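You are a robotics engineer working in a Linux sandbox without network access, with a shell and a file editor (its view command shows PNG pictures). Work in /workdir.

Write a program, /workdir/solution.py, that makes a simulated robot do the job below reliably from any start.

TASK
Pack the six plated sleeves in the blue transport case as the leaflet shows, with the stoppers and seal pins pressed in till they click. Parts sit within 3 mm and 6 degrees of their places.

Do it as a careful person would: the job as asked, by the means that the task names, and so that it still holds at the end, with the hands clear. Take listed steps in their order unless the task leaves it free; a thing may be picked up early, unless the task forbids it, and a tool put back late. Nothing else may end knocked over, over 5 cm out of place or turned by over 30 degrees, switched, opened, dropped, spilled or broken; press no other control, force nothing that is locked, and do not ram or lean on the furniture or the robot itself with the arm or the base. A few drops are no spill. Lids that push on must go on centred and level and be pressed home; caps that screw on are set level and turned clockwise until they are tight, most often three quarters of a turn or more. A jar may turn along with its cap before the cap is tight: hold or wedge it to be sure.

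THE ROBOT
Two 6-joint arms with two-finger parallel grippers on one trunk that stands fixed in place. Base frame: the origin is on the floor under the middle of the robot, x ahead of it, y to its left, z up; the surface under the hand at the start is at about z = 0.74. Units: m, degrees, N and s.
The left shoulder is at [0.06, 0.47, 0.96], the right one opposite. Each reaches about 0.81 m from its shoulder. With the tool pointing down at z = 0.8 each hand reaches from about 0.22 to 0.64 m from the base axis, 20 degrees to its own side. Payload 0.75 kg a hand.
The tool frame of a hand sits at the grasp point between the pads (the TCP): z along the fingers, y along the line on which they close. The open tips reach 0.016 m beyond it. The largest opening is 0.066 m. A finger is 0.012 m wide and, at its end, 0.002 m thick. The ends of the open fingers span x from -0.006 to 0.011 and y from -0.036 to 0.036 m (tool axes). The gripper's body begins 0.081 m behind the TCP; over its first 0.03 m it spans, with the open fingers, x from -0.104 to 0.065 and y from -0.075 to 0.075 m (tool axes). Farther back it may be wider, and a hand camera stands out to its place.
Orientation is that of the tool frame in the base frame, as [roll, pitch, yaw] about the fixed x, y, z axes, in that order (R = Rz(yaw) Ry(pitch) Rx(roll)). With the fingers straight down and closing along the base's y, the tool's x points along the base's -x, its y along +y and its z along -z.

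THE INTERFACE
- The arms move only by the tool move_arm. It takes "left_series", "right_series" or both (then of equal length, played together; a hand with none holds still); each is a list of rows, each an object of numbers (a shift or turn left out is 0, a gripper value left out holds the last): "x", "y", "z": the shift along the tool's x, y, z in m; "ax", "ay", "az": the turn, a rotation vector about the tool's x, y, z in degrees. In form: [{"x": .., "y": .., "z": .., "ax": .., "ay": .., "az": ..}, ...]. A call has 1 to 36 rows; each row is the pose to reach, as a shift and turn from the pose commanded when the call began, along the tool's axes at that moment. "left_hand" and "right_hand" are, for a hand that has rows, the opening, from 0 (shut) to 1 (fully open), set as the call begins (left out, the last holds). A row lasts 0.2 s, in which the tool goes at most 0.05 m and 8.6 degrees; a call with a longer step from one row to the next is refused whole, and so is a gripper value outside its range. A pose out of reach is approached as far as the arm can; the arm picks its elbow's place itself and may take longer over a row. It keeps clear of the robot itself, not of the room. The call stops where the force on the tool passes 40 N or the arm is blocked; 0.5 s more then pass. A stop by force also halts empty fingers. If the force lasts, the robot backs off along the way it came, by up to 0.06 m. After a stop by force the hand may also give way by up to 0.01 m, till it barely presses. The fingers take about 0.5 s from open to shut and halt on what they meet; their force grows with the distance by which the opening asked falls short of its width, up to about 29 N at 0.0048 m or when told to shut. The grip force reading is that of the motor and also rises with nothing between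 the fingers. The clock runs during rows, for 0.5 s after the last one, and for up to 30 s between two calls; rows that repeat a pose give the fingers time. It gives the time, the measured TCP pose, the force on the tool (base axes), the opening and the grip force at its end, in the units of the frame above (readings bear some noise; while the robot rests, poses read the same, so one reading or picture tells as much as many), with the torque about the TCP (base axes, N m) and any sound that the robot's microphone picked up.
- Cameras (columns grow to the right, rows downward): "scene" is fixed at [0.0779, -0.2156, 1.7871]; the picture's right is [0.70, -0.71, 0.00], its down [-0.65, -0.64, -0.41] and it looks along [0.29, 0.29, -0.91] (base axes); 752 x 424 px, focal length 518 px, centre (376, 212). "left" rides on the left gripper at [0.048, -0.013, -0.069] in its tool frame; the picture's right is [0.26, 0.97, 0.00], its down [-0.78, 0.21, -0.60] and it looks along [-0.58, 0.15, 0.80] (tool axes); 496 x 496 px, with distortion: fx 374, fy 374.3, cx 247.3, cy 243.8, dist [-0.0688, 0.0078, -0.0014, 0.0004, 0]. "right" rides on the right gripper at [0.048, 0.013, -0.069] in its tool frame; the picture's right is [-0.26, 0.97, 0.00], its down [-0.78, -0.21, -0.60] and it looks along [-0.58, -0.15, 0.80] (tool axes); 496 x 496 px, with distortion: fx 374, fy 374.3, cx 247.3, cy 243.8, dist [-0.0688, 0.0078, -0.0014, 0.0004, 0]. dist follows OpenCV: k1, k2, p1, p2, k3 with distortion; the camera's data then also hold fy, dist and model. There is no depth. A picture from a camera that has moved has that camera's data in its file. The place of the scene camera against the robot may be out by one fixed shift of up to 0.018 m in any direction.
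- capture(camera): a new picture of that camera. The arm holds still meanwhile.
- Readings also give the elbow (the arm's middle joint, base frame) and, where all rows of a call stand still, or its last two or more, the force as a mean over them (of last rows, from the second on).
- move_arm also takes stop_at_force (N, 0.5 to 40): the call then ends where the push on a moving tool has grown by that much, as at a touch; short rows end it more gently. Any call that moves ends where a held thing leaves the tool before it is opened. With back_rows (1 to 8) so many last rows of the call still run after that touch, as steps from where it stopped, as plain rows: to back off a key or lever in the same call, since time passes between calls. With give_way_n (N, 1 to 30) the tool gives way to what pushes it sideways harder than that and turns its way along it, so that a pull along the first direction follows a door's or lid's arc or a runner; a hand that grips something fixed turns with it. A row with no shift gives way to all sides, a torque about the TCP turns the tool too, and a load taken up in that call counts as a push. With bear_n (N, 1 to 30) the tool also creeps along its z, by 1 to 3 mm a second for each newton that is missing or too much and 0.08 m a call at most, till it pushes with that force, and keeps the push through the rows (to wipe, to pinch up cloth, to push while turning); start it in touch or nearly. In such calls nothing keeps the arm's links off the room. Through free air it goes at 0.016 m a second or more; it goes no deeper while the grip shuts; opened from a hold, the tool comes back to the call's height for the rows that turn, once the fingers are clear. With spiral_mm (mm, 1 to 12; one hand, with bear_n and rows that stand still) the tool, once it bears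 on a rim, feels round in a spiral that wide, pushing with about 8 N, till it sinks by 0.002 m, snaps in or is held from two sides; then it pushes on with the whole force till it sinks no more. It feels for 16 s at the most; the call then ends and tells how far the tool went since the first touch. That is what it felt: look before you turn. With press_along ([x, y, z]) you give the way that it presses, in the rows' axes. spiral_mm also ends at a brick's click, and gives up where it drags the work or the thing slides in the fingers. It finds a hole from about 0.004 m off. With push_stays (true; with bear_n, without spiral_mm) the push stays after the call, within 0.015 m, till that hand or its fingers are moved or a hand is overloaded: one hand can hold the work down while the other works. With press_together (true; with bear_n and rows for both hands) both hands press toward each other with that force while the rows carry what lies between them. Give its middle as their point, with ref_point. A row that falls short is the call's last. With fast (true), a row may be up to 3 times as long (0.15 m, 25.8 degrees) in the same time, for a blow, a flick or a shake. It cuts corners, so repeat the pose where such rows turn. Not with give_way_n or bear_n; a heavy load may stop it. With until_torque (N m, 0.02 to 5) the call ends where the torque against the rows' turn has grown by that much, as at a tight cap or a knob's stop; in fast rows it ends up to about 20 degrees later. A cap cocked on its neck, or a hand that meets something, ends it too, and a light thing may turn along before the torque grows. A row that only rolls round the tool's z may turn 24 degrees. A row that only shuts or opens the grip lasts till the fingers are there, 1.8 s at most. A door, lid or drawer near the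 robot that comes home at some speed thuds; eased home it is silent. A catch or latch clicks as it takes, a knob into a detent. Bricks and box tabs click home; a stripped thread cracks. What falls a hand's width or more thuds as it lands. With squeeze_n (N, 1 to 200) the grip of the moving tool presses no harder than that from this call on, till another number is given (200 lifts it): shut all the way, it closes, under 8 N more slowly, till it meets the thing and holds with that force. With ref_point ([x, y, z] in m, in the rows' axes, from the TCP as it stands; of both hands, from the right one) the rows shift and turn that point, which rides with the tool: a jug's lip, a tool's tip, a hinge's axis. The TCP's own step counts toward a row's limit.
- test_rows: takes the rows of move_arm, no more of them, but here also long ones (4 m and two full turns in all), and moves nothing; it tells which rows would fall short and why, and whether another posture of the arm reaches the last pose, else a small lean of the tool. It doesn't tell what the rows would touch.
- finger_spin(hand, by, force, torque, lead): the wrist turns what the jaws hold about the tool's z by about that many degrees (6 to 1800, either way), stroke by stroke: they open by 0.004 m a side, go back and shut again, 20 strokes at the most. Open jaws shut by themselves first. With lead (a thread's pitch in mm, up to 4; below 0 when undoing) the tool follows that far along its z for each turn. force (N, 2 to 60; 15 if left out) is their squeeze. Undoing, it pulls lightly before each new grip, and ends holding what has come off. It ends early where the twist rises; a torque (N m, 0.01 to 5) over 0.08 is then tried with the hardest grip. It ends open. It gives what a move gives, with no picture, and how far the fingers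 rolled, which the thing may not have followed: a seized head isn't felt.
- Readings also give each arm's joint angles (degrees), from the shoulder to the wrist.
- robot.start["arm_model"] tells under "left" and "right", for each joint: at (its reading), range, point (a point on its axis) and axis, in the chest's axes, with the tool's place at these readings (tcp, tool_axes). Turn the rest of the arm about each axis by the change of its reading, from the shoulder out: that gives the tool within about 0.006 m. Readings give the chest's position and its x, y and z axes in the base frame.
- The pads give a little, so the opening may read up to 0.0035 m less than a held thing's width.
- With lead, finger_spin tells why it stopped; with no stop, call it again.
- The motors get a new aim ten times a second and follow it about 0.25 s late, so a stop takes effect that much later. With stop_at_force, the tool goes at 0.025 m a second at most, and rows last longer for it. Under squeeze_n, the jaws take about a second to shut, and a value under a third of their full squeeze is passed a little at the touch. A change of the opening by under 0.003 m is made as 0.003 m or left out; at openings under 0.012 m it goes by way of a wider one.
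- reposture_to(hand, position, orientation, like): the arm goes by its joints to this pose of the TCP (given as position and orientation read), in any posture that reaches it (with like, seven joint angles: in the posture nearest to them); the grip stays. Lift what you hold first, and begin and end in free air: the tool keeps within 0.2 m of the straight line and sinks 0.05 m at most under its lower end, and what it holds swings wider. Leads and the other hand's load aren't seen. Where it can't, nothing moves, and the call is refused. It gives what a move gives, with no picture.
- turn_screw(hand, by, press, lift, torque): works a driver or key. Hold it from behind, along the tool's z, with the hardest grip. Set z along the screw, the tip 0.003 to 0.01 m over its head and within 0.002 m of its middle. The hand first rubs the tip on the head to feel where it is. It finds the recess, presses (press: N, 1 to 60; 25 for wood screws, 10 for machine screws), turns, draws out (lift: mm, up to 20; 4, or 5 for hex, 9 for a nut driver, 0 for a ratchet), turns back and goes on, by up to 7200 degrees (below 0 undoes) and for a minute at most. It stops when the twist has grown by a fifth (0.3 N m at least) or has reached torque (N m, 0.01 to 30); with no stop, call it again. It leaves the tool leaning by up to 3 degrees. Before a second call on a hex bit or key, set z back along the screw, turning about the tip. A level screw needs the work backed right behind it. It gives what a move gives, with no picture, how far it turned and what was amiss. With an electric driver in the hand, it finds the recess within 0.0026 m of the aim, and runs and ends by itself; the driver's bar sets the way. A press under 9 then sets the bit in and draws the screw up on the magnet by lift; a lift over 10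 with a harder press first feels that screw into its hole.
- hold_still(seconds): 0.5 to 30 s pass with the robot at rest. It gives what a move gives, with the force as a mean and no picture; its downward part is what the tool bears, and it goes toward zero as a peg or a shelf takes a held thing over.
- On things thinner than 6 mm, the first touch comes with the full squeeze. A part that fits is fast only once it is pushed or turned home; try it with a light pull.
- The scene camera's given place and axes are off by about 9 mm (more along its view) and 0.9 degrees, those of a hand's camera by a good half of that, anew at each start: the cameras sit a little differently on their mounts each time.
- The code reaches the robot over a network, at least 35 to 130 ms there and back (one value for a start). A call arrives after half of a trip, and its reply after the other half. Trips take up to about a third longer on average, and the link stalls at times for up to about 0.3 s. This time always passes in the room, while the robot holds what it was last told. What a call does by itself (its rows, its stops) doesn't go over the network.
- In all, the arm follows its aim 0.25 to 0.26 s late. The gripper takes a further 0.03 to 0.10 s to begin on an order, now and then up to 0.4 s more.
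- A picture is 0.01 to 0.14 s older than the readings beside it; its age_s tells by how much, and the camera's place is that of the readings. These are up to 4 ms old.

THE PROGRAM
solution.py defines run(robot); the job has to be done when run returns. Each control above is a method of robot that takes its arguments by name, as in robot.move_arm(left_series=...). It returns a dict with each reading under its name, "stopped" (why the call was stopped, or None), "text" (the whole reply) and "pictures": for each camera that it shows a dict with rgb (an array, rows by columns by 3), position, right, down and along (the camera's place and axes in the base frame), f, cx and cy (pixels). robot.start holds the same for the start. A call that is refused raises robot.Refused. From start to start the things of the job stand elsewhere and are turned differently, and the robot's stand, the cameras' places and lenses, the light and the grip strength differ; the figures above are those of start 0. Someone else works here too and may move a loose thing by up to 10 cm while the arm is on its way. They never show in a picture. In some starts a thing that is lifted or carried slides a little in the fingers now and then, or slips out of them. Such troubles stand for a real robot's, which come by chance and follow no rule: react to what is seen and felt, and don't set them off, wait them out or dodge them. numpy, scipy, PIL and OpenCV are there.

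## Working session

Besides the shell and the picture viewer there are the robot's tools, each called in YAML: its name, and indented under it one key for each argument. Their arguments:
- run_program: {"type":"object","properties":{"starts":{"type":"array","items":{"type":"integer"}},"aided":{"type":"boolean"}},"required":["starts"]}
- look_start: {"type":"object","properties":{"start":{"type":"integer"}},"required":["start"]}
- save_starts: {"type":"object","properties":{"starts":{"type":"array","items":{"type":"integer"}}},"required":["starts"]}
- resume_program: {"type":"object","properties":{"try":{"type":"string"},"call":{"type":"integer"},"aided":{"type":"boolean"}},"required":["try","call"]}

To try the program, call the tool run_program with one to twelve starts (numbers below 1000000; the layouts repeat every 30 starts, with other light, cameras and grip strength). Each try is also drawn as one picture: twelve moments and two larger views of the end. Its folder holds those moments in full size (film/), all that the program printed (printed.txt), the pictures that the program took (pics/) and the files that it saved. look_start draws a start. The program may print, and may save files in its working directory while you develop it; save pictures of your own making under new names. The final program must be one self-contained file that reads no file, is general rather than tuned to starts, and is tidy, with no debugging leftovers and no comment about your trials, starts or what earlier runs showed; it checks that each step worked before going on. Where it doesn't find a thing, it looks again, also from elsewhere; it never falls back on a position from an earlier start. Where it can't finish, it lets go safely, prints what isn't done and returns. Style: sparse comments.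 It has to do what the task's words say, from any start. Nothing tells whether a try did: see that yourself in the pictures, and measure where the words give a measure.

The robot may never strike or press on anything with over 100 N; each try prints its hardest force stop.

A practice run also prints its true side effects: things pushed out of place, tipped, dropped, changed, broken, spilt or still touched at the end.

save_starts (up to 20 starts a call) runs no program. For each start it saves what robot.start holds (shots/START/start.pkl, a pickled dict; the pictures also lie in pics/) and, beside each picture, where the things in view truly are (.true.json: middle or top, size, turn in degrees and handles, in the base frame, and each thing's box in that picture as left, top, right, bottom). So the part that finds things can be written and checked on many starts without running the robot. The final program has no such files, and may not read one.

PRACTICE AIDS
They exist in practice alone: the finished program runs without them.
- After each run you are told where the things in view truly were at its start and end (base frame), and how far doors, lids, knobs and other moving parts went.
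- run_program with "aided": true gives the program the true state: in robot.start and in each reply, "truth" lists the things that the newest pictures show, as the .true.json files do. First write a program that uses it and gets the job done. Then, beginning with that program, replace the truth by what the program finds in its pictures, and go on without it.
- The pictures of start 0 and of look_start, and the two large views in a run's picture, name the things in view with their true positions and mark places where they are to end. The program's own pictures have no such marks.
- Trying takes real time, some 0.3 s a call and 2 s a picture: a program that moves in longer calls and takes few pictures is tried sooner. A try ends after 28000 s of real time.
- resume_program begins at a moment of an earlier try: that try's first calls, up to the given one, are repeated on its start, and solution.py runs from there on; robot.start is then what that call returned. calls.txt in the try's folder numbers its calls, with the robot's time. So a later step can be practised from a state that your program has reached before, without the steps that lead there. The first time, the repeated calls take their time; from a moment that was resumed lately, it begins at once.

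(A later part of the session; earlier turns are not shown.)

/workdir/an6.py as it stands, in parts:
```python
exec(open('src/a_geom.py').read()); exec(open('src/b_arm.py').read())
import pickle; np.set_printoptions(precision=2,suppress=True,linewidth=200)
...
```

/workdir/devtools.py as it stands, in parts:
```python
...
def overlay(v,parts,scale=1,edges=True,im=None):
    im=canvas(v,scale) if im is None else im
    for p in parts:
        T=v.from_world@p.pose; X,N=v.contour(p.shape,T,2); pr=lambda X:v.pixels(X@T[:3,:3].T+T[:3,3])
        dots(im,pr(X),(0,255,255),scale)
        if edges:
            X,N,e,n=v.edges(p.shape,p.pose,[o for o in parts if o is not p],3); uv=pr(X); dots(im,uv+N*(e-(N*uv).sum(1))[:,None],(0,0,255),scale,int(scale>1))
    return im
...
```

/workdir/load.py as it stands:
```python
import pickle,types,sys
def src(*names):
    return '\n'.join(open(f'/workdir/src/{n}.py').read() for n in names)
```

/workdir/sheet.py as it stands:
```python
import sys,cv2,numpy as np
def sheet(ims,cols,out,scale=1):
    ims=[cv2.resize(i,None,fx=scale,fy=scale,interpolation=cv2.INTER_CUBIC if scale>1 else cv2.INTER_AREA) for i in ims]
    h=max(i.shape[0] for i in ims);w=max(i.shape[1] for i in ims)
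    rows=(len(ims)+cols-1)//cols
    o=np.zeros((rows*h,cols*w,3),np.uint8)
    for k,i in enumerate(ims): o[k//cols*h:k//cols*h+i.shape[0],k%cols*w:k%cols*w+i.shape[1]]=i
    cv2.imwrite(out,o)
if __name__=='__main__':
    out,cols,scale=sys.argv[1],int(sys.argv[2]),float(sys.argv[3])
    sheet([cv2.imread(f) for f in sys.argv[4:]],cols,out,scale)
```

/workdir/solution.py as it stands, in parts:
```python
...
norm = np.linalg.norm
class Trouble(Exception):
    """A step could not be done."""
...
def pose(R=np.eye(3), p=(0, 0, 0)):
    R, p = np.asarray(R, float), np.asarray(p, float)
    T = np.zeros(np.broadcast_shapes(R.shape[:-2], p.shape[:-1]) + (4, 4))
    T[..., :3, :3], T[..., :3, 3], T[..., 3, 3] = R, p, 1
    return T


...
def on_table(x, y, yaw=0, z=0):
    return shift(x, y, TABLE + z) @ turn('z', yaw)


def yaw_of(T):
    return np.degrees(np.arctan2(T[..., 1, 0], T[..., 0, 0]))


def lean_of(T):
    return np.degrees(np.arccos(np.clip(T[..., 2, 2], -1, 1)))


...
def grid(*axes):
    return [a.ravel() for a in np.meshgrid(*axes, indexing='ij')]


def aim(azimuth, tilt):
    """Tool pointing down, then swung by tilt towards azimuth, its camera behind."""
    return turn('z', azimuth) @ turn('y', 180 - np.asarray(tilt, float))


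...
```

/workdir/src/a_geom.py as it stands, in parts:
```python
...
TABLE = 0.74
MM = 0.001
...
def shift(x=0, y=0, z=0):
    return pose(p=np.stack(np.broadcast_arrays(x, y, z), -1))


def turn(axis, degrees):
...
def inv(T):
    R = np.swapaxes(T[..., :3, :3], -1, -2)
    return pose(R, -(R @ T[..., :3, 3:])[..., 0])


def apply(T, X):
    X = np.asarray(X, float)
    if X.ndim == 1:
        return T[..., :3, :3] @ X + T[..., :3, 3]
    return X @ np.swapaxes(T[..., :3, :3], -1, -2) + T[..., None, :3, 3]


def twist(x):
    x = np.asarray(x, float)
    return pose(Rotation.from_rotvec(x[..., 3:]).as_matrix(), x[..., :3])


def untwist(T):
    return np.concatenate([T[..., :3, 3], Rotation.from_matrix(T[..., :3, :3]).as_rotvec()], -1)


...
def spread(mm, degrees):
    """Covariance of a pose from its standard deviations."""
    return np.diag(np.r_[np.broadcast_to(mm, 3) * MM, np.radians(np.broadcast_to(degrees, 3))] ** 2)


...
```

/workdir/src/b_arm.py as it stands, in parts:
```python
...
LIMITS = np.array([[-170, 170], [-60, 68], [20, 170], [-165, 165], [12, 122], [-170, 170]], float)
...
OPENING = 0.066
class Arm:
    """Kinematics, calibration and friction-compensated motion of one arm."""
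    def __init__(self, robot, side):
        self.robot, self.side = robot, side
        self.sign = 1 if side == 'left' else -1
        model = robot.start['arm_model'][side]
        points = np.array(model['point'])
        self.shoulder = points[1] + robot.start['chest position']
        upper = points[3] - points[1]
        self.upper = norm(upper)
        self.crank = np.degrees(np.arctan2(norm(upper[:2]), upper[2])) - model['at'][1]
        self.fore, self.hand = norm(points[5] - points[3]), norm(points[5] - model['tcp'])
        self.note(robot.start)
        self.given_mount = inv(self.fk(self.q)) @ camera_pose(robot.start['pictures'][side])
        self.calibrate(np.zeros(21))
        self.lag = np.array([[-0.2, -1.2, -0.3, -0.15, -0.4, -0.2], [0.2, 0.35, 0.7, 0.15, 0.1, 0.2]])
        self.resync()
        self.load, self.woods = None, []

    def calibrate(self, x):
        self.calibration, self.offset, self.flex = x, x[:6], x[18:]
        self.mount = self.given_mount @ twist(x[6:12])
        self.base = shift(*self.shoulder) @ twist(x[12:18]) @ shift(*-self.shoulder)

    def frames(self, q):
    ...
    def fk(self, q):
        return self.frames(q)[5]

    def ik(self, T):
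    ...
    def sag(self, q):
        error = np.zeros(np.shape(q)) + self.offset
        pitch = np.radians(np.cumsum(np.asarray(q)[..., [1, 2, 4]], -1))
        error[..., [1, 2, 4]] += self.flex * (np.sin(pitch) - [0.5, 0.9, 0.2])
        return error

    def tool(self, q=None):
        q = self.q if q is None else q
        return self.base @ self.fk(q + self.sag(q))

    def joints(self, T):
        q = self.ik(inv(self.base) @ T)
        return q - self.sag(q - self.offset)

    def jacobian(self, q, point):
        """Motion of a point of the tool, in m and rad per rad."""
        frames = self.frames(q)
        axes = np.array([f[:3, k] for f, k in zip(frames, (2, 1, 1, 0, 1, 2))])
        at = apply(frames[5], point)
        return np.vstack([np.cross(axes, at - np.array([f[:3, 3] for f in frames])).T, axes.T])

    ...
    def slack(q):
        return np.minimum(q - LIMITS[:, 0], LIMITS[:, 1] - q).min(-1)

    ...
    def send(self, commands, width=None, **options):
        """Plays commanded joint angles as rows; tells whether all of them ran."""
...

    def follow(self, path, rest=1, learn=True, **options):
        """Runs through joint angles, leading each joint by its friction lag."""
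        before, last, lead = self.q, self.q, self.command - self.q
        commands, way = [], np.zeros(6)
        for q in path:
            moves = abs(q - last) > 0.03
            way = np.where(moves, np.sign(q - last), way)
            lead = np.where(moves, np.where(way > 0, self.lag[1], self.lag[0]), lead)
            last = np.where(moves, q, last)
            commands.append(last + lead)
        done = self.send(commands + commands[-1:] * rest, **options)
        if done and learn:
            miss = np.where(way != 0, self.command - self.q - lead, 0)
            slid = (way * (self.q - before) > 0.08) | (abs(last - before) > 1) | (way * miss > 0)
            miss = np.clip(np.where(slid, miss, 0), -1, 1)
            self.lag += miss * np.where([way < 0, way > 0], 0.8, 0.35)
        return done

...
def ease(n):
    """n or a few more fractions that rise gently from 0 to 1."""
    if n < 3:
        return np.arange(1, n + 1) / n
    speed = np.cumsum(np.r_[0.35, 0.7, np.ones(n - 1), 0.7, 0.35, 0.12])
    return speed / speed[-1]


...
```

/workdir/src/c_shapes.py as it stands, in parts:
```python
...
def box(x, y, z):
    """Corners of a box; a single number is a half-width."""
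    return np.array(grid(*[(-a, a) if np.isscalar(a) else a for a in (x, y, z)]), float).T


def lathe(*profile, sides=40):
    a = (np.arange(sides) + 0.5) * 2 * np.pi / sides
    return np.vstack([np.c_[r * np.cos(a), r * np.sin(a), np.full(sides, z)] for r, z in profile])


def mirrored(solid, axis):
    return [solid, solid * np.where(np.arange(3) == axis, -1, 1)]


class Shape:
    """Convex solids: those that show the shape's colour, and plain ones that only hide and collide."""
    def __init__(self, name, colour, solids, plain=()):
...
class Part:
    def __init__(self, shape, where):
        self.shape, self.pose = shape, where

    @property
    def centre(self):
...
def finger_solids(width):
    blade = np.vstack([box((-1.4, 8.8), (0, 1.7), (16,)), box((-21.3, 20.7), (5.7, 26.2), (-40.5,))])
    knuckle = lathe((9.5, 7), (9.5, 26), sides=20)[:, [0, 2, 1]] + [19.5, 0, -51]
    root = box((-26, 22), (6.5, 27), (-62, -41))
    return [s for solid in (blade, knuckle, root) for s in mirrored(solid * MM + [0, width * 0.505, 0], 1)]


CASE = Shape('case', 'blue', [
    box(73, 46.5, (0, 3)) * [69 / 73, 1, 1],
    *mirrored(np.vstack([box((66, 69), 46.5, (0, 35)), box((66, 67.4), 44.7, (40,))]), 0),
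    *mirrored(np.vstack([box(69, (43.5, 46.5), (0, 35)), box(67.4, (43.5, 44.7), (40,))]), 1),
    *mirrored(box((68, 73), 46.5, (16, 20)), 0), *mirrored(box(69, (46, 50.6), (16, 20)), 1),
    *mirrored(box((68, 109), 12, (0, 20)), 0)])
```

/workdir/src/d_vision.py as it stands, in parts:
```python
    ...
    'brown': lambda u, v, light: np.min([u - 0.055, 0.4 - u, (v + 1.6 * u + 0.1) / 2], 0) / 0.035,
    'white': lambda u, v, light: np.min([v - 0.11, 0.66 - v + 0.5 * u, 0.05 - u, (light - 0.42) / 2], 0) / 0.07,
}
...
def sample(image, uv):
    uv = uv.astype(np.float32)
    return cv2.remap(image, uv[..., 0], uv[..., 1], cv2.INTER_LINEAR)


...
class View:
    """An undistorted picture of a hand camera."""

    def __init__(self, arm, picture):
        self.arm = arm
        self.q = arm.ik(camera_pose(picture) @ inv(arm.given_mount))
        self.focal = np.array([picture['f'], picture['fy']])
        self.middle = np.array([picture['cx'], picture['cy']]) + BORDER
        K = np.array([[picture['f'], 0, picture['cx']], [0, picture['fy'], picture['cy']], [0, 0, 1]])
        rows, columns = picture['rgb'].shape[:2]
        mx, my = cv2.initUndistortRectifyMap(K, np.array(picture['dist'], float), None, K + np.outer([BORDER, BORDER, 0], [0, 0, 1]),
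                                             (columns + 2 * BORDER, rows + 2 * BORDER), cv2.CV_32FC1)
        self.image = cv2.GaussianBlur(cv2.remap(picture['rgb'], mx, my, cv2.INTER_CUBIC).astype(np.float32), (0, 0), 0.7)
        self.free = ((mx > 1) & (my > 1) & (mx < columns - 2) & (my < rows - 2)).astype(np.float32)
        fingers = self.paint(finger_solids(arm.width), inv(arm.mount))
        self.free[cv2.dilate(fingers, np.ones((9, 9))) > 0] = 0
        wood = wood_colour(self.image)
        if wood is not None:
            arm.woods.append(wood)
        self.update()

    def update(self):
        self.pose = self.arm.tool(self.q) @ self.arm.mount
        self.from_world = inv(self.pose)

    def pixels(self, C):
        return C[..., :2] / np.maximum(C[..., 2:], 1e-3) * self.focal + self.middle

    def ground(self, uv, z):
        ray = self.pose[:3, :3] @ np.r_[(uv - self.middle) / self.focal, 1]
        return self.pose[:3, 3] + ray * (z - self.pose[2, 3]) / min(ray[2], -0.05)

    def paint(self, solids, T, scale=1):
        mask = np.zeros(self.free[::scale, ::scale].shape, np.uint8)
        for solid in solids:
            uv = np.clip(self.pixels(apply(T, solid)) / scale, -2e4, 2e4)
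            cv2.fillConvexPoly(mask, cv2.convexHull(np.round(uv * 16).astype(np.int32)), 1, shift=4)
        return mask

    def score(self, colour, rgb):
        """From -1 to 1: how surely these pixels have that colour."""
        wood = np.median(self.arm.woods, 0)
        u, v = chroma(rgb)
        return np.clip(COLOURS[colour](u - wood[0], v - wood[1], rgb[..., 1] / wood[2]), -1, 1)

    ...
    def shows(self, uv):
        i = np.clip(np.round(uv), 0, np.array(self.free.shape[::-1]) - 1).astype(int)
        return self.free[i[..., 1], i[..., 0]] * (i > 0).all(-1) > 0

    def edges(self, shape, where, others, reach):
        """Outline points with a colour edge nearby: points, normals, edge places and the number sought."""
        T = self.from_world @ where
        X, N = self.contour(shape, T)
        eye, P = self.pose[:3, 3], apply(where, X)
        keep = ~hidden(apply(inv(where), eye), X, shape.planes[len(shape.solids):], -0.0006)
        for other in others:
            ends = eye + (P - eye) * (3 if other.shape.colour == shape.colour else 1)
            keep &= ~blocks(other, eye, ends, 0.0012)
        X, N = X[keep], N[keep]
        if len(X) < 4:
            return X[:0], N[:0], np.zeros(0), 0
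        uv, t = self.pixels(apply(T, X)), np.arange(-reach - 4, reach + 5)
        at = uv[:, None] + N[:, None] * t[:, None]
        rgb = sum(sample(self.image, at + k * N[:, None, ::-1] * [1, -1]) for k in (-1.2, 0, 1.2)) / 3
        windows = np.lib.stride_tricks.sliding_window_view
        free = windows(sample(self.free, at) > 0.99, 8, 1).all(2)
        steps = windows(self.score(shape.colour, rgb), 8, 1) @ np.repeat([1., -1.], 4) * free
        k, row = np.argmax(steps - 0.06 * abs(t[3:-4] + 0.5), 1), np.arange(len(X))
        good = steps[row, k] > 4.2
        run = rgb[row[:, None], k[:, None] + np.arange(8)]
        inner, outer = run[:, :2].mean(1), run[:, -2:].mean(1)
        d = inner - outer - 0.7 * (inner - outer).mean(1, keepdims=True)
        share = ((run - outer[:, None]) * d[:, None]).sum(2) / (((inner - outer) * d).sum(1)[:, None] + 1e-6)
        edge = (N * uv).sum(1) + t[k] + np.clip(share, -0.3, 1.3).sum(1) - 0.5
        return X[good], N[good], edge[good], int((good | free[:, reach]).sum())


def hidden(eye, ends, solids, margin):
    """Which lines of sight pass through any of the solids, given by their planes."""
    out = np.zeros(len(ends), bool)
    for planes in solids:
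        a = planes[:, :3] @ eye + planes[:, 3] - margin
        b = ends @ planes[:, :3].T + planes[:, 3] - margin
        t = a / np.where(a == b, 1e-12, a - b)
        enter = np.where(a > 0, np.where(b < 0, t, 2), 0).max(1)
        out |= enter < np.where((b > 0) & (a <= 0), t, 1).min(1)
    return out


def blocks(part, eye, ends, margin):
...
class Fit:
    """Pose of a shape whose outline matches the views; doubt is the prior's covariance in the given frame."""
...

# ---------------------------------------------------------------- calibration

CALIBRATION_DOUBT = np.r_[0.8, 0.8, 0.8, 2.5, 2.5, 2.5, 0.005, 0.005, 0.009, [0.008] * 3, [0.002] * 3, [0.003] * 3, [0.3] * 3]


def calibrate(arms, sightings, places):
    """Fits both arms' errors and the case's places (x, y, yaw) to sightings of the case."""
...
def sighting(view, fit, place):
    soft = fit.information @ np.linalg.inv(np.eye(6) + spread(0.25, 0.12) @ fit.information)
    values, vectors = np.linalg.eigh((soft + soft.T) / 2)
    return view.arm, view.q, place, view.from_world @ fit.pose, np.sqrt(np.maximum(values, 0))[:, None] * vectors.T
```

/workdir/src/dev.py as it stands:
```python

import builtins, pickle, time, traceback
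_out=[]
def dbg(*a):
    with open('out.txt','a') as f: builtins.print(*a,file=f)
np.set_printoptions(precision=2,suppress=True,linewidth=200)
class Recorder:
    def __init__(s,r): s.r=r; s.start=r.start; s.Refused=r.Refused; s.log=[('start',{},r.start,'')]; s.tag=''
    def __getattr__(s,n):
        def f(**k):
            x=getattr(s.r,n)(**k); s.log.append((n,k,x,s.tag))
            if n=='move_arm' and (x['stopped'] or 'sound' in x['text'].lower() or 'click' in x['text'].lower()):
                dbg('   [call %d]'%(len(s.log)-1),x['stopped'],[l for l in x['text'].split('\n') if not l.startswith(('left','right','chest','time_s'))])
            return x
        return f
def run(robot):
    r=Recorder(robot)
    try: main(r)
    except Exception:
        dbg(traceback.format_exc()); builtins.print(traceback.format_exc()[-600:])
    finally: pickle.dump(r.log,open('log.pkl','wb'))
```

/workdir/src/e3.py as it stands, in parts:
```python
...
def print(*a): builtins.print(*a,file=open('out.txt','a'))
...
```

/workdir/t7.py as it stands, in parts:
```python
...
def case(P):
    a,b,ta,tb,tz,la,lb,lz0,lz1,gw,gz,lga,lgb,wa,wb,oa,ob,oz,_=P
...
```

```bash
cd /workdir && python3 - <<'E'
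s=open('src/c_shapes.py').read()
s=s[:s.index("CASE = Shape(")]+'''CASE = Shape('case', 'blue', [
    box(68.7, 46.2, (0, 3)),
    *mirrored(np.vstack([box((66, 69), 44.6, (0, 34.8)), box((66, 67.15), 44.5, (40,))]), 0),
    *mirrored(np.vstack([box(66.9, (43.5, 46.4), (0, 34.8)), box(66.9, (43.5, 44.5), (40,))]), 1),
    *mirrored(box((66, 68.7), 46.2, (0, 20)), 0),
    *mirrored(box((68, 73), 46.45, (16.7, 19.7)), 0), *mirrored(box(69, (46, 50.6), (16.7, 19.7)), 1),
    *mirrored(box((68, 109), 11.6, (0, 20)), 0)])
LONG = Shape('long divider', 'white', [*mirrored(box((24, 65.5), 1.5, (0, 34)), 0), box(20, 1.5, (0, 34)), box(65.5, 1.5, (0, 17))])
SHORT = Shape('short divider', 'white', [*mirrored(box((2, 43), 1.5, (0, 34)), 0), box(43, 1.5, (17, 34))])
SLEEVE = Shape('sleeve', 'gold', [lathe((17, 0), (17, 58))])
STOPPER = Shape('stopper', 'green', [lathe((10, 0), (10.5, 9)), lathe((15, 9), (15, 12)), lathe((6.5, 12), (6.5, 26))])
HOOD = Shape('hood', 'blue', [box(32, 8, (70, 88)), *mirrored(box((73, 109), 12, (0, 3.5)), 0)], [box(73, 50, (0, 70))])
PIN = Shape('seal pin', 'red', [lathe((2, 0), (4, 2), (4, 15)), lathe((9, 15), (9, 33), sides=8)])
RACK = Shape('rack', 'brown', [box(75, 50, (0, 18))])
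BLOCK = Shape('pin block', 'brown', [box(38, 15, (0, 18))])
LEAFLET = Shape('leaflet', 'white', [np.vstack([box((0, 130), 210, (0,)), box((115, 130), 210, (265,))])])
'''
open('src/c_shapes.py','w').write(s)
s=open('src/b_arm.py').read()
s=s.replace("""        self.calibrate(np.zeros(21))
""","""        self.mount = self.given_mount
        self.calibrate(np.zeros(21))
""").replace("self.mount = self.given_mount @ twist(x[6:12])","self.flange = twist(x[6:12])")
s=s.replace("return self.base @ self.fk(q + self.sag(q))","return self.base @ self.fk(q + self.sag(q)) @ self.flange")
s=s.replace("q = self.ik(inv(self.base) @ T)","q = self.ik(inv(self.base) @ T @ inv(self.flange))")
s=s.replace("""        done = self.send(commands + commands[-1:] * rest, **options)
""","""        # A slight roll before the end makes the controller take even the smallest step.
        done = self.send(commands[:-1] + [commands[-1] + [0, 0, 0, 0, 0, 1.2]] + commands[-1:] * rest, **options)
""").replace("def follow(self, path, rest=1,","def follow(self, path, rest=2,").replace("self.load, self.woods = None, []","self.load, self.grasp, self.woods = None, None, []")
open('src/b_arm.py','w').write(s)
s=open('src/d_vision.py').read()
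s=s.replace("    'white': lambda","    'black': lambda u, v, light: (0.6 - light) / 0.1,\n    'white': lambda")
s=s.replace("def __init__(self, arm, picture):","def __init__(self, arm, picture, of_fingers=False):")
s=s.replace("""        fingers = self.paint(finger_solids(arm.width), inv(arm.mount))
        self.free[cv2.dilate(fingers, np.ones((9, 9))) > 0] = 0
""","""        if not of_fingers:
            self.free[cv2.dilate(self.paint(finger_solids(arm.width), inv(arm.mount)), np.ones((9, 9))) > 0] = 0
""")
s=s.replace("0.005, 0.005, 0.009, [0.008] * 3","[0.0012] * 3, [0.006] * 3")
s=s.replace('''

# ---------------------------------------------------------------- calibration
''','''

def search(shape, views, known, verify):
    """Yields parts for patches of the shape's colour that no known part explains."""
    for view in views:
        signed = (view.score(shape.colour, view.image) * view.free)[::2, ::2].astype(np.float32)
        for part in known:
            signed[view.covered(part)] = 0
        patches = cv2.morphologyEx((signed > 0.3).astype(np.uint8), cv2.MORPH_OPEN, np.ones((2, 2)))
        _, labels, stats, middles = cv2.connectedComponentsWithStats(patches)
        for k in 1 + np.argsort(-stats[1:, 4])[:12]:
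            if stats[k, 4] < 12 or signed[labels == k].mean() < 0.3:
                continue
            guesses = [view.guess(shape, rest, 2 * middles[k], stats[k, 4], signed) for rest in shape.rests]
            guesses = sorted((g for g in guesses if g), key=lambda g: -g[0])[:4]
            fits = [verify(view, where) for score, where in guesses if score > 0.8 * guesses[0][0]]
            if any(fits):
                part = Part(shape, max((f for f in fits if f), key=lambda f: f.hits - 0.5 * f.sought).pose)
                signed[view.covered(part)] = 0
                yield part


# ---------------------------------------------------------------- calibration
''')
s=s.replace('''    def edges(self''','''    def covered(self, part):
        solids = [s for s in part.shape.solids + part.shape.plain if apply(self.from_world @ part.pose, s)[:, 2].max() > 0.02]
        return cv2.dilate(self.paint(solids, self.from_world @ part.pose, 2), np.ones((5, 5))) > 0

    def guess(self, shape, rest, uv, area, signed):
        """Slides a resting pose over a patch: how well it matches, and where."""
        middle = apply(rest, shape.solids[0].mean(0))
        at = self.ground(uv, TABLE + middle[2])
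        if not in_area(at):
            return None
        for _ in range(2):
            mask = self.paint(shape.solids, self.from_world @ shift(*(at - middle)) @ rest, 2)
            if not 0.15 < area / max(mask.sum(), 1) < 5:
                return None
            template = 2.0 * mask - cv2.dilate(mask, np.ones((7, 7)))
            x, y, w, h = cv2.boundingRect((template != 0).astype(np.uint8))
            r = int(0.45 * max(w, h))
            window = np.pad(signed, r)[y:y + h + 2 * r, x:x + w + 2 * r]
            match = cv2.matchTemplate(window, template[y:y + h, x:x + w].astype(np.float32), cv2.TM_CCORR)
            uv = uv + 2 * (np.array(np.unravel_index(match.argmax(), match.shape))[::-1] - r)
            at = self.ground(uv, TABLE + middle[2])
        return (match.max(), shift(*(at - middle)) @ rest) if in_area(at) else None

    def edges(self''')
s=s.replace('''def hidden(eye''','''def in_area(point):
    return 0.2 < point[0] < 0.85 and abs(point[1]) < 0.68


def hidden(eye''')
s+='''

def find_mount(arm, views):
    """Fits the camera's place on the hand to the outline of the fingers."""
    doubt = spread((6, 6, 10), 0.5)
    for k, (view, width) in enumerate(views + views):
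        fingers = Shape('fingers', 'black', [s / MM for s in finger_solids(width)[:4]])
        fit = Fit(fingers, view.pose @ inv(arm.mount), [view], [], view.pose, doubt,
                  (48, 24, 12, 6, 3) if k == 0 else (12, 6, 3), spread(0.15, 0.03))
        if fit.hits > 60:
            arm.mount, doubt = inv(fit.pose) @ view.pose, fit.doubt
    return doubt[0, 0] < MM ** 2
'''
open('src/d_vision.py','w').write(s)
E
cat >> src/c_shapes.py <<'E'


def resting(shape, *turns, yaws=(0,)):
    """Poses in which a shape stands on z = 0."""
    return [turn('z', yaw) @ shift(z=-apply(T, shape.corners)[:, 2].min()) @ T for T in turns for yaw in yaws]


UPRIGHT, ON_SIDE = np.eye(4), turn('y', 90)
for kind in (CASE, HOOD, RACK, BLOCK):
    kind.rests = resting(kind, UPRIGHT, yaws=range(0, 180, 10))
for kind in (LONG, SHORT):
    kind.rests = resting(kind, turn('x', 90), yaws=range(0, 360, 15))
SLEEVE.rests = resting(SLEEVE, UPRIGHT)
STOPPER.rests = resting(STOPPER, UPRIGHT)
PIN.rests = resting(PIN, ON_SIDE, yaws=range(0, 360, 20))
E
cat > t8.py <<'E'
from devtools import *
exec(src('a_geom','b_arm','c_shapes','d_vision'))
out=[];ims=[]
for st in range(30):
    S=pickle.load(open(f'shots/{st}/start.pkl','rb')); R=types.SimpleNamespace(start=S)
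    for side in('left','right'):
        a=Arm(R,side); v=View(a,S['pictures'][side],True)
        if not a.woods: print('no wood',st,side); continue
        find_mount(a,[(v,a.width)]); v.update(); d=untwist(inv(a.given_mount)@a.mount)
        F=Shape('f','black',[s/MM for s in finger_solids(a.width)[:4]]); f=Fit(F,a.tool(v.q),[v],[],v.pose,spread(.01,.01),(3,))
        out.append(np.r_[d[:3]*1e3,np.degrees(d[3:]),f.hits,f.sought]); ims.append(overlay(v,[Part(F,a.tool(v.q))]))
out=np.array(out); print(out.mean(0),out.std(0),out.min(0),out.max(0),sep='\n')
sheet([ims[k] for k in np.argsort(out[:,6])[:6]],3,'v/a.png',.8)
E
python3 t8.py
```

```text
[ -0.44  -0.81  -1.12  -0.46   0.08   0.03 176.02 233.07]
[ 2.99  2.99  6.02  0.31  0.36  0.33 17.85 16.57]
[ -6.6   -7.48 -15.92  -1.32  -0.61  -0.82 139.   194.  ]
[  6.85   6.94  10.97   0.33   0.89   0.56 206.   252.  ]
```

View /workdir/v/a.png

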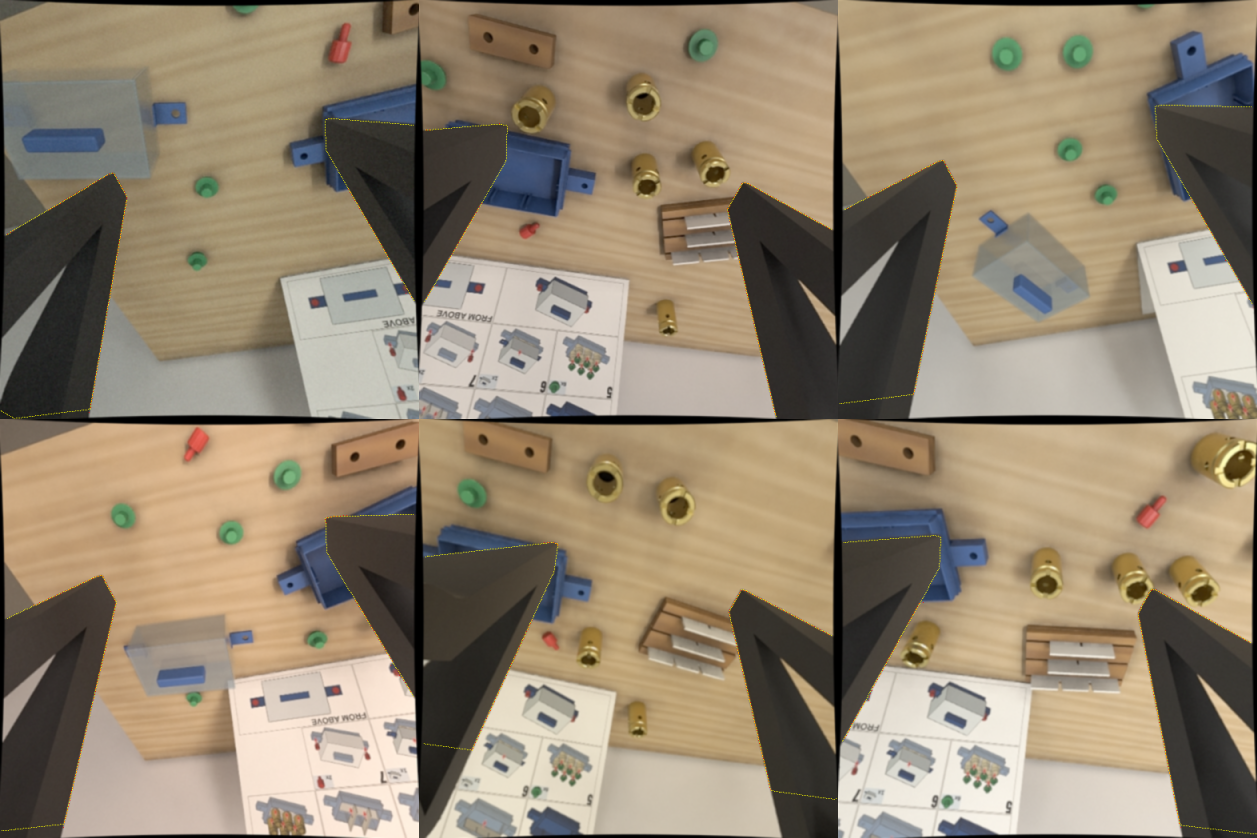

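```bash
cd /workdir && cat > src/e_space.py <<'E'


# ---------------------------------------------------------------- free space

MARGINS = np.array([1.5, 4, 8, 15]) * MM
CELL, ORIGIN, CELLS = 0.0015, np.array([0.1, -0.8]), (600, 1070)


def wire(solid, step):
    """Points along the edges of a solid with eight corners, ordered as box gives them."""
    pairs = [(i, i | bit) for i in range(8) for bit in (1, 2, 4) if not i & bit]
    return np.vstack([np.linspace(solid[i], solid[j], int(norm(solid[i] - solid[j]) / step) + 2) for i, j in pairs])


BLADE = wire(np.vstack([box((-1.6, 9), (0, 1.9), (16,)), box((-22, 21), (5.7, 26.2), (-41,))]), 4.5) * MM
KNUCKLE = wire(box((-27, 31), (6, 28), (-62, -43)), 15) * MM
BODY = np.vstack([wire(box((-37, 41), 77, (-98, -68)), 20), wire(box((41, 66), 25, (-100, -70)), 25),
                  wire(box((-120, -37), 26, (-150, -92)), 28), wire(box(28, 28, (-230, -100)), 45)]) * MM


def hand_points(width):
    finger = np.vstack([BLADE, KNUCKLE]) + [0, width / 2, 0]
    return np.vstack(mirrored(finger, 1)), BODY


def skin(shape, step=0.008):
    """Points that outline a shape closely enough for collision and sight tests."""
    points = np.vstack([wire(s, step) if len(s) == 8 else s for s in shape.solids + shape.plain])
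    return points[np.unique(np.round(points / step * 1.5), axis=0, return_index=True)[1]]


class Terrain:
    """Height maps of the parts, grown by each of the margins."""

    def __init__(self, parts):
        self.maps = np.full((len(MARGINS),) + CELLS, TABLE + 0.0012, np.float32)
        for part in parts:
            if part.patches is None or not np.array_equal(part.patches[0], part.pose):
                part.patches = part.pose.copy(), list(self.patches(part))
            for window, heights in part.patches[1]:
                self.maps[window] = np.maximum(self.maps[window], heights)

    @staticmethod
    def patches(part):
        for solid, planes in zip(part.shape.solids + part.shape.plain, part.shape.planes):
            corners, planes = apply(part.pose, solid), planes @ inv(part.pose)
            low, high = (np.clip((c[:2] - ORIGIN) / CELL, 0, CELLS).astype(int)
                         for c in (corners.min(0) - 0.022, corners.max(0) + 0.022))
            x, y = (ORIGIN[k] + CELL * np.arange(low[k], high[k], dtype=np.float32) for k in (0, 1))
            top = np.zeros((len(MARGINS), len(x), len(y)), np.float32) + corners[:, 2].max() + MARGINS[:, None, None]
            bottom = np.zeros_like(top)
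            for a, b, c, d in planes:
                z = (MARGINS[:, None, None] - a * x[:, None] - b * y - d) / (c if abs(c) > 1e-4 else 1e-4)
                top, bottom = (np.minimum(top, z), bottom) if c > -1e-4 else (top, np.maximum(bottom, z))
            yield np.s_[:, low[0]:high[0], low[1]:high[1]], np.where(top > bottom, top, 0)

    def room(self, poses, points):
        """For each pose, how many of the margins its points keep."""
        P = apply(poses, points)
        i = np.clip(np.round((P[..., :2] - ORIGIN) / CELL).astype(int), 0, np.array(CELLS) - 1)
        return (P[..., 2] > self.maps[:, i[..., 0], i[..., 1]]).all(-1).sum(0)

    def hand_room(self, poses, width):
        fingers, body = hand_points(width)
        room = self.room(poses, body)
        room = np.where(room > 2, room, 0)
        room[room > 0] = np.minimum(room[room > 0], self.room(poses[room > 0], fingers))
        return room
E
cat > src/f_scene.py <<'E'


# ---------------------------------------------------------------- knowing the table

ON_TABLE = spread((10, 10, 0.6), (0.25, 0.25, 15))
UNSEEN = Part(Shape('anything', None, [box((100, 990), 790, (0, 110)), box((670, 990), 790, (0, 280))]), on_table(0, 0))
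WANTED = {HOOD: 1, RACK: 1, BLOCK: 1, SLEEVE: 6, STOPPER: 6, PIN: 2}


class Scene:
    """Where things are, and how to move the hands among them."""

    def __init__(self, robot):
        self.robot = robot
        self.arms = [Arm(robot, 'left'), Arm(robot, 'right')]
        self.parts, self.case = [UNSEEN], None
        self.sightings, self.places = [], []

    def all(self, shape):
        return [part for part in self.parts if part.shape is shape]

    def others(self, *parts):
        return [part for part in self.parts if part not in parts and part is not UNSEEN]

    def terrain(self, *without):
        return Terrain([p for p in self.parts if p not in without and all(p is not arm.load for arm in self.arms)])

    def route(self, arm, T, terrain):
        """Joint angles up, across and down to a pose, no higher than is needed."""
        here = arm.tool()
        points = np.vstack(hand_points(arm.width) + ((apply(arm.grasp, skin(arm.load.shape)),) if arm.load else ()))
        for lift in (0, 0.01, 0.02, 0.035, 0.05, 0.07, 0.1, 0.13, 0.17, 0.22, 0.28):
            top = max(here[2, 3], T[2, 3]) + lift
            up, down = (arm.within_reach(shift(z=np.linspace(0, top - P[2, 3], int((top - P[2, 3]) / 0.015) + 2)) @ P)
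                        for P in (here, T))
            span = max(abs(down[-1] - up[-1]) / [3, 3, 4, 6, 6, 7])
            across = up[-1] + np.outer(ease(int(span) + 1), down[-1] - up[-1])
            if terrain.room(arm.tool(np.linspace(up[-1], down[-1], 3 * int(span) + 2)), points).min() == len(MARGINS):
                break
        return [*(up[1:] if top - here[2, 3] > MM else []), *across, *(down[-2::-1] if top - T[2, 3] > MM else [])]

    def travel(self, arm, T, width=None):
        for other in self.arms:
            if other is not arm and not other.parked:
                self.park(other)
        arm.parked = False
        for _ in range(3):
            if arm.follow(self.route(arm, T, self.terrain()), learn=False, width=width):
                return
        raise Trouble(f'the {arm.side} arm is blocked')

    def park(self, arm):
        T = shift(*arm.shoulder[:2], 1.0) @ turn('z', -5 * arm.sign) @ shift(0.25) @ aim(0, 0)
        arm.follow(self.route(arm, T, self.terrain()), learn=False)
        arm.parked = True

    def see(self, arm, of_fingers=False):
        view = View(arm, self.robot.capture(camera=arm.side)['pictures'][arm.side], of_fingers)
        if arm.load:
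            arm.load.pose = arm.tool(view.q) @ arm.grasp
        return view

    def vantages(self, arm, part, turns, distances, width, where=None):
        """Reachable, free tool poses that show a part: poses, shares in sight and distances."""
        points = apply(part.pose if where is None else where, skin(part.shape))
        points = points[::len(points) // 60 + 1]
        k, d, up, side = grid(range(len(turns)), distances, (-0.05, -0.25, -0.42), (-0.2, 0, 0.2))
        ray = np.c_[side, up, np.ones(len(up))]
        aimed = apply(arm.mount, ray / norm(ray, axis=1, keepdims=True) * d[:, None])
        T = shift(*points.mean(0)) @ pose(turns[k, :3, :3]) @ shift(*-aimed.T)
        keep = arm.slack(arm.joints(T)) > 3
        keep[keep] = self.terrain().hand_room(T[keep], width) == len(MARGINS)
        if arm.load and keep.any():
            keep[keep] = self.terrain().room(T[keep], apply(arm.grasp, skin(arm.load.shape))) == len(MARGINS)
        T, d = T[keep], d[keep]
        local = apply(inv(T), points).reshape(-1, 3)
        C = apply(inv(arm.mount), local)
        shown = (abs(C[:, :2]).max(1) < 0.62 * C[:, 2])
        screens = [Part(Shape('fingers', 'black', [s / MM for s in finger_solids(width)]), np.eye(4))]
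        for screen in screens + ([Part(arm.load.shape, arm.grasp)] if arm.load else []):
            shown[shown] = ~blocks(screen, arm.mount[:3, 3], local[shown], 0.001)
        shown = shown.reshape(len(T), len(points))
        best = np.argsort(d - shown.mean(1))[:max(40, len(turns))]
        for i in best:
            for other in self.others(part, arm.load):
                if not (part is self.case and other.packed):
                    shown[i] &= ~blocks(other, apply(T[i] @ arm.mount, np.zeros(3)), points, 0)
        return T[best], shown[best].mean(1), d[best]

    def facing(self, arm, point):
        return np.degrees(np.arctan2(*(point - arm.shoulder)[1::-1]))

    def tour(self, arm, part, count, distances):
        """Views of a part from postures that differ as much as they can."""
        azimuth, tilt, lean, roll = grid((-30, 0, 30), (-15, 0, 15, 30, 45), (-10, 10), (-80, -40, 0, 40, 80, 130, -130))
        turns = aim(self.facing(arm, part.centre) + azimuth, tilt) @ turn('x', lean) @ turn('z', roll)
        T, shares, _ = self.vantages(arm, part, turns, distances, OPENING)
        T = T[shares >= 0.8 * shares.max(initial=0)]
        q, chosen = arm.joints(T) * [3, 2, 1.5, 1, 1.5, 0.8], [0]
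        for _ in range(min(count, len(T)) - 1):
            chosen.append(norm(q[:, None] - q[chosen], axis=2).min(1).argmax())
        for i in sorted(chosen[:len(T)], key=lambda i: q[i, 5]):
            self.travel(arm, T[i])
            yield self.see(arm)

    def overview(self, swing=0):
        views = []
        for arm in self.arms:
            for azimuth, r in ((10, 0.25), (-20, 0.25), (-48, 0.25), (-72, 0.3), (-55, 0.47), (-30, 0.45), (-5, 0.45)):
                self.travel(arm, shift(*arm.shoulder[:2], 1.0) @ turn('z', arm.sign * azimuth + swing / 3) @ shift(r) @ aim(swing, 0), OPENING)
                views.append(self.see(arm))
        return views

    def learn_hands(self):
        for arm in self.arms:
            self.park(arm)
        for arm in self.arms:
            views = []
            for azimuth, width in ((-20, OPENING), (-5, 0.03), (10, 0.008), (-40, 0.045), (-60, OPENING)):
                self.travel(arm, shift(*arm.shoulder[:2], 0.95) @ turn('z', arm.sign * azimuth) @ shift(0.28) @ aim(0, -10), width)
                views.append((self.see(arm, of_fingers=True), arm.width))
            if not arm.woods or not find_mount(arm, views):
                raise Trouble(f'the {arm.side} camera shows no table or no fingers')

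    def sight_case(self, view, where, rough=False):
        """Adds a sighting of the case, if the view gives a good one."""
        others = self.others(self.case)
        if rough:
            signed = (view.score('blue', view.image) * view.free)[::2, ::2].astype(np.float32)
            uv = view.pixels(apply(view.from_world @ where, CASE.solids[0].mean(0)))
            guess = view.guess(CASE, pose(where[:3, :3]), uv, view.paint(CASE.solids, view.from_world @ where, 2).sum(), signed)
            where = guess[1] if guess else where
        fit = Fit(CASE, where, [view], others, where, spread(15, 4), (20, 10, 5, 3, 3), spread(0, 0))
        if fit.hits > 70 and fit.share > 0.7:
            self.sightings.append(sighting(view, fit, len(self.places) - 1))
            return fit

    def recalibrate(self):
        self.places = calibrate(self.arms, self.sightings, self.places)[0]
        self.case.pose = on_table(*self.places[-1])

    def learn_arms(self):
        def verify(view, where):
            fit = Fit(CASE, where, [view], [], where, spread((20, 20, 12), (3, 3, 10)), (20, 10, 5, 3))
            return fit if fit.hits > 90 and fit.share > 0.7 and abs(fit.pose[2, 3] - TABLE) < 0.04 else None

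        for swing in (0, 30, -30):
            views = self.overview(swing)
            self.case = next(search(CASE, views, [], verify), None)
            if self.case:
                break
        else:
            raise Trouble('the case is nowhere to be seen')
        self.places = [[*self.case.pose[:2, 3], yaw_of(self.case.pose)]]
        self.case.pose = on_table(*self.places[0])
        for arm in self.arms[::-1]:
            for view in self.tour(arm, self.case, 12, (0.24, 0.28, 0.33)):
                if self.sight_case(view, self.case.pose, rough=True) and len(self.sightings) % 4 == 0:
                    self.recalibrate()
            if sum(s[0] is arm for s in self.sightings) < 5:
                raise Trouble(f'the {arm.side} camera does not make out the case')
        self.recalibrate()
        for view in views:
            view.update()
            self.sight_case(view, self.case.pose)
        self.recalibrate()
        for view in views:
            view.update()
        return views

    def find_leaflet(self, views):
        x, y = grid(np.arange(0.5, 0.9, 0.004), np.arange(-0.7, 0.7, 0.004))
        total, count = 0, 0.5
        for view in views:
            uv = view.pixels(apply(view.from_world, np.c_[x, y, np.full(len(x), TABLE)])).reshape(100, -1, 2)
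            seen = view.shows(uv)
            total, count = total + seen * view.score('white', sample(view.image, np.clip(uv, 0, 999))), count + seen
        white, best = (total / count).astype(np.float32), (0,)
        for yaw in range(-30, 31):
            u, v, _ = apply(turn('z', -yaw), np.c_[np.array(grid(range(-40, 41), range(-62, 63))).T * 4, np.zeros(81 * 125)]).T
            template = np.where((0 < u) & (abs(v) < 210), 1, -1) * (abs(u) < 24) * (abs(v) < 245)
            match = cv2.filter2D(white, -1, template.reshape(81, 125).astype(np.float32), borderType=cv2.BORDER_CONSTANT)[:75]
            best = max(best, (match.max(), x[match.argmax()], y[match.argmax()], yaw))
        return [Part(LEAFLET, on_table(*best[1:]))] if best[0] > 500 else []

    def settled_fit(self, shape, where, views, others, doubt=ON_TABLE):
        centre = apply(where, shape.centre)
        views = [v for v in views if norm(v.pose[:3, 3] - centre) < 0.6 and
                 v.shows(v.pixels(apply(v.from_world @ where, shape.corners))).any()]
        views = sorted(views, key=lambda v: norm(v.pose[:3, 3] - centre))[:6]
        return Fit(shape, where, views, others, shift(*centre), doubt) if views else None

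    def discover(self, shape, views):
        def verify(_, where):
            fit = self.settled_fit(shape, where, views, self.others())
            return fit if fit and fit.hits >= 16 and fit.share > 0.55 else None

        for part in search(shape, views, self.others(), verify):
            if all(norm(part.centre - other.centre) > 0.012 for other in self.all(shape)):
                self.parts.append(part)

    def find_dividers(self, views):
        for rack in self.all(RACK):
            options = []
            for yaw in (0, 180):
                fits = [(shape, self.settled_fit(shape, rack.pose @ turn('z', yaw) @ shift(0, y, 0.008), views, self.others(),
                                                 spread((3, 3, 0.5), (1.5, 1.5, 1))))
                        for shape, y in ((LONG, 0.035), (SHORT, 0), (SHORT, -0.035))]
                options.append([(shape, fit) for shape, fit in fits if fit and fit.hits > 15])
            best = max(options, key=lambda fits: sum(fit.hits - 0.5 * fit.sought for _, fit in fits))
            self.parts += [Part(shape, fit.pose) for shape, fit in best]

    def survey(self):
        self.learn_hands()
        views = self.learn_arms()
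        self.parts += [self.case] + self.find_leaflet(views)
        for swing in (30, -30, None):
            for shape, number in WANTED.items():
                if len(self.all(shape)) < number:
                    self.discover(shape, views)
            if swing is None or all(len(self.all(shape)) >= number for shape, number in WANTED.items()):
                break
            views += self.overview(swing)
        self.find_dividers(views)
        self.parts.remove(UNSEEN)
E
python3 - <<'E'
s=open('src/c_shapes.py').read()
s=s.replace("        self.shape, self.pose = shape, where\n","        self.shape, self.pose = shape, where\n        self.packed, self.patches = False, None\n")
open('src/c_shapes.py','w').write(s)
s=open('src/b_arm.py').read()
s=s.replace("self.load, self.grasp, self.woods = None, None, []","self.load, self.grasp, self.woods, self.parked = None, None, [], False")
s=s.replace("    def jacobian(self","""    def within_reach(self, T):
        \"\"\"Joint angles for poses, drawn towards the shoulder where they lie too far.\"\"\"
        wrist = T[..., :3, 3] - self.hand * T[..., :3, 2] - self.shoulder
        limit = np.sqrt(np.maximum((self.upper + self.fore - 0.0025) ** 2 - wrist[..., 2] ** 2, 0))
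        excess = np.maximum(1 - limit / norm(wrist[..., :2], axis=-1), 0)
        return np.clip(self.joints(shift(-wrist[..., 0] * excess, -wrist[..., 1] * excess) @ T), *LIMITS.T)

    def jacobian(self""")
open('src/b_arm.py','w').write(s)
E
python3 - <<'E'
import pickle
S=pickle.load(open('/workdir/shots/0/start.pkl','rb')); m=S['arm_model']['left']; print(m['range'],m['at'])
from load import *
exec(src('a_geom','b_arm'))
A=Arm(types.SimpleNamespace(start=S),'left'); print(A.crank,A.q)
E
cat >> src/dev.py <<'E'

def describe(S):
    for a in S.arms:
        c=a.calibration; d=untwist(inv(a.given_mount)@a.mount)
        dbg(a.side,'off',c[:6],'flange',c[6:9]*1e3,np.degrees(c[9:12]),'base',c[12:15]*1e3,np.degrees(c[15:18]),c[18:],'mount',d[:3]*1e3,np.degrees(d[3:]),'n',sum(s[0] is a for s in S.sightings))
    for p in S.parts: dbg('  ',p.shape.name,(p.centre*1e3).round(1),round(float(yaw_of(p.pose)),1),round(float(lean_of(p.pose)),1))
E
cat > src/e8.py <<'E'
def main(robot):
    S=Scene(robot); t=time.time(); S.survey(); describe(S); dbg('time',time.time()-t)
    tours=[]
    for shape,dist in((PIN,(.12,.15)),(STOPPER,(.12,.15)),(SLEEVE,(.14,.17)),(HOOD,(.2,.25)),(RACK,(.17,.22)),(BLOCK,(.15,.2))):
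        p,a=min([(p,a) for p in S.all(shape) for a in S.arms],key=lambda z:abs(norm((z[0].centre-z[1].shoulder)[:2])-.42))
        robot.tag=shape.name
        n=len(robot.log); vs=list(S.tour(a,p,7,dist)); tours.append((shape.name,p.pose,a.side,[i for i in range(n,len(robot.log)) if robot.log[i][0]=='capture']))
    pickle.dump(dict(arms=[(a.calibration,a.mount,a.woods) for a in S.arms],parts=[(p.shape.name,p.pose) for p in S.parts],tours=tours),open('state.pkl','wb'))
E
cat > mk.sh <<'E'
#!/bin/bash
cd /workdir/src; cat [a-z]_*.py ${1:+$1.py dev.py} > ../solution.py; python3 -m py_compile ../solution.py
E
chmod +x mk.sh; ./mk.sh e8
```

```text
[[-175.0, 175.0], [-104.0, 70.0], [0.0, 0.0], [2.0, 178.0], [-175.0, 175.0], [-105.0, 126.0], [-175.0, 175.0]] [21.56, 15.16, 0.0, 80.99, -0.06, 84.81, 21.33]
11.225771665108873 [-2.15771678e+01  1.51203230e+01  8.10589197e+01  8.12352524e-02
  8.47115190e+01 -2.13824915e+01]
```

run_program:
  starts: [7]

```text
start 7: the program ran to its end; ended at 680 s after 220 calls; force stops 0; side effects: none; picture: runs/011_start7/film.png
truly, at the start (base frame, m): transport case middle [0.498, 0.08, 0.76], turned 85.0 degrees; long divider middle [0.618, 0.357, 0.765], turned -97.0 degrees; short divider middle [0.548, 0.366, 0.765], turned -97.0 degrees; short divider middle [0.583, 0.361, 0.765], turned -97.0 degrees; plated sleeve middle [0.411, 0.287, 0.769], turned -82.0 degrees; plated sleeve middle [0.603, 0.22, 0.769], turned 131.0 degrees; plated sleeve middle [0.303, 0.322, 0.769], turned 169.0 degrees; plated sleeve middle [0.333, 0.257, 0.769], turned -135.0 degrees; plated sleeve middle [0.476, 0.346, 0.769], turned -146.0 degrees; plated sleeve middle [0.629, 0.492, 0.769], turned 75.0 degrees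; clear hood middle [0.615, -0.213, 0.784], turned -52.0 degrees; green stopper middle [0.347, -0.021, 0.753], turned -166.0 degrees; green stopper middle [0.431, -0.248, 0.753], turned -1.0 degrees; green stopper middle [0.462, -0.067, 0.753], turned 79.0 degrees; green stopper middle [0.423, -0.169, 0.753], turned 120.0 degrees; green stopper middle [0.599, 0.084, 0.753], turned 23.0 degrees
truly, at the end (base frame, m): transport case middle [0.498, 0.08, 0.76], turned 85.0 degrees; long divider middle [0.618, 0.357, 0.765], turned -97.0 degrees; short divider middle [0.548, 0.366, 0.765], turned -97.0 degrees; short divider middle [0.583, 0.361, 0.765], turned -97.0 degrees; plated sleeve middle [0.411, 0.287, 0.769], turned -82.0 degrees; plated sleeve middle [0.603, 0.22, 0.769], turned 131.0 degrees; plated sleeve middle [0.303, 0.322, 0.769], turned 169.0 degrees; plated sleeve middle [0.333, 0.257, 0.769], turned -135.0 degrees; plated sleeve middle [0.476, 0.346, 0.769], turned -146.0 degrees; plated sleeve middle [0.629, 0.492, 0.769], turned 75.0 degrees; clear hood middle [0.615, -0.213, 0.784], turned -52.0 degrees; green stopper middle [0.347, -0.021, 0.753], turned -166.0 degrees; green stopper middle [0.343, -0.295, 0.753], turned -3.0 degrees; green stopper middle [0.423, -0.169, 0.753], turned 120.0 degrees; green stopper middle [0.599, 0.084, 0.753], turned 23.0 degrees; green stopper middle [0.342, 0.043, 0.753], turned 0.0 degrees
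on.py", line 232, in follow
    done = self.send(commands[:-1] + [commands[-1] + [0, 0, 0, 0, 0, 1.2]] + commands[-1:] * rest, **options)
  File "solution.py", line 212, in send
    reply = self.robot.move_arm(**{f'{self.side}_series': series}, **options)
  File "solution.py", line 955, in f
    x=getattr(s.r,n)(**k); s.log.append((n,k,x,s.tag))
           ~~~~~~~~~~~~^^
Refused: row 1 steps farther than a row can; nothing moved
```

```bash
cd /workdir && cat runs/011_start7/out.txt
```

```text
left off [ 0.92 -0.5   0.49 -2.97  0.74  0.41] flange [-0.49  0.73  1.16] [0.05 0.47 0.01] base [ 0.37  2.79 -1.56] [-0.07 -0.15  0.04] [0.04 0.02 0.08] mount [ 0.23  3.62 -1.33] [-0.26  0.53 -0.13] n 15
right off [ 0.05 -0.45  0.07  0.8  -0.13  1.45] flange [0.52 0.69 0.18] [0.03 0.34 0.03] base [-0.37 -2.79 -3.68] [-0.11 -0.02  0.  ] [0.17 0.27 0.14] mount [-0.06 -1.39  4.33] [-0.52 -0.43 -0.01] n 15
   case [496.3  81.5 760. ] 85.6 0.0
   leaflet [745.  177.1 872.5] 1.0 0.0
   hood [ 612.  -213.4  783.2] 127.1 0.1
   rack [580.3 363.  749.4] 83.0 0.1
   pin block [347.5 129.1 749.2] 90.1 0.0
   sleeve [625.9 494.3 769. ] 8.7 0.0
   sleeve [299.8 322.9 768.7] -9.0 0.1
   sleeve [407.6 288.2 769. ] 12.0 0.0
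   sleeve [472.9 347.6 768.9] -8.3 0.0
   sleeve [330.3 258.3 768.7] -8.1 0.0
   sleeve [600.6 221.7 769. ] -8.2 0.0
   stopper [597.5  84.9 753. ] 9.4 0.0
   stopper [339.5  44.1 752.7] 2.5 0.0
   stopper [344.6 -20.2 752.4] 3.7 0.0
   stopper [460.  -66.2 752.8] 6.8 0.0
   stopper [ 420.8 -169.1  752.7] 4.6 0.0
   stopper [ 428.6 -247.7  752.7] -5.9 0.0
   seal pin [403.5 235.8 748.5] -177.7 90.0
   seal pin [ 323.4 -113.7  748.3] 108.8 90.0
   long divider [615.6 359.2 765.7] -96.7 0.7
   short divider [580.5 363.4 765.5] -96.8 0.5
   short divider [545.5 367.5 765.7] -96.9 0.2
time 204.06875371932983
Traceback (most recent call last):
  File "solution.py", line 962, in run
    try: main(r)
         ~~~~^^^
  File "solution.py", line 943, in main
    n=len(robot.log); vs=list(S.tour(a,p,7,dist)); tours.append((shape.name,p.pose,a.side,[i for i in range(n,len(robot.log)) if robot.log[i][0]=='capture']))
                         ~~~~^^^^^^^^^^^^^^^^^^^^
  File "solution.py", line 814, in tour
    self.travel(arm, T[i])
    ~~~~~~~~~~~^^^^^^^^^^^
  File "solution.py", line 759, in travel
    if arm.follow(self.route(arm, T, self.terrain()), learn=False, width=width):
       ~~~~~~~~~~^^^^^^^^^^^^^^^^^^^^^^^^^^^^^^^^^^^^^^^^^^^^^^^^^^^^^^^^^^^^^^
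  File "solution.py", line 232, in follow
    done = self.send(commands[:-1] + [commands[-1] + [0, 0, 0, 0, 0, 1.2]] + commands[-1:] * rest, **options)
  File "solution.py", line 212, in send
    reply = self.robot.move_arm(**{f'{self.side}_series': series}, **options)
  File "solution.py", line 955, in f
    x=getattr(s.r,n)(**k); s.log.append((n,k,x,s.tag))
Refused: row 1 steps farther than a row can; nothing moved
```

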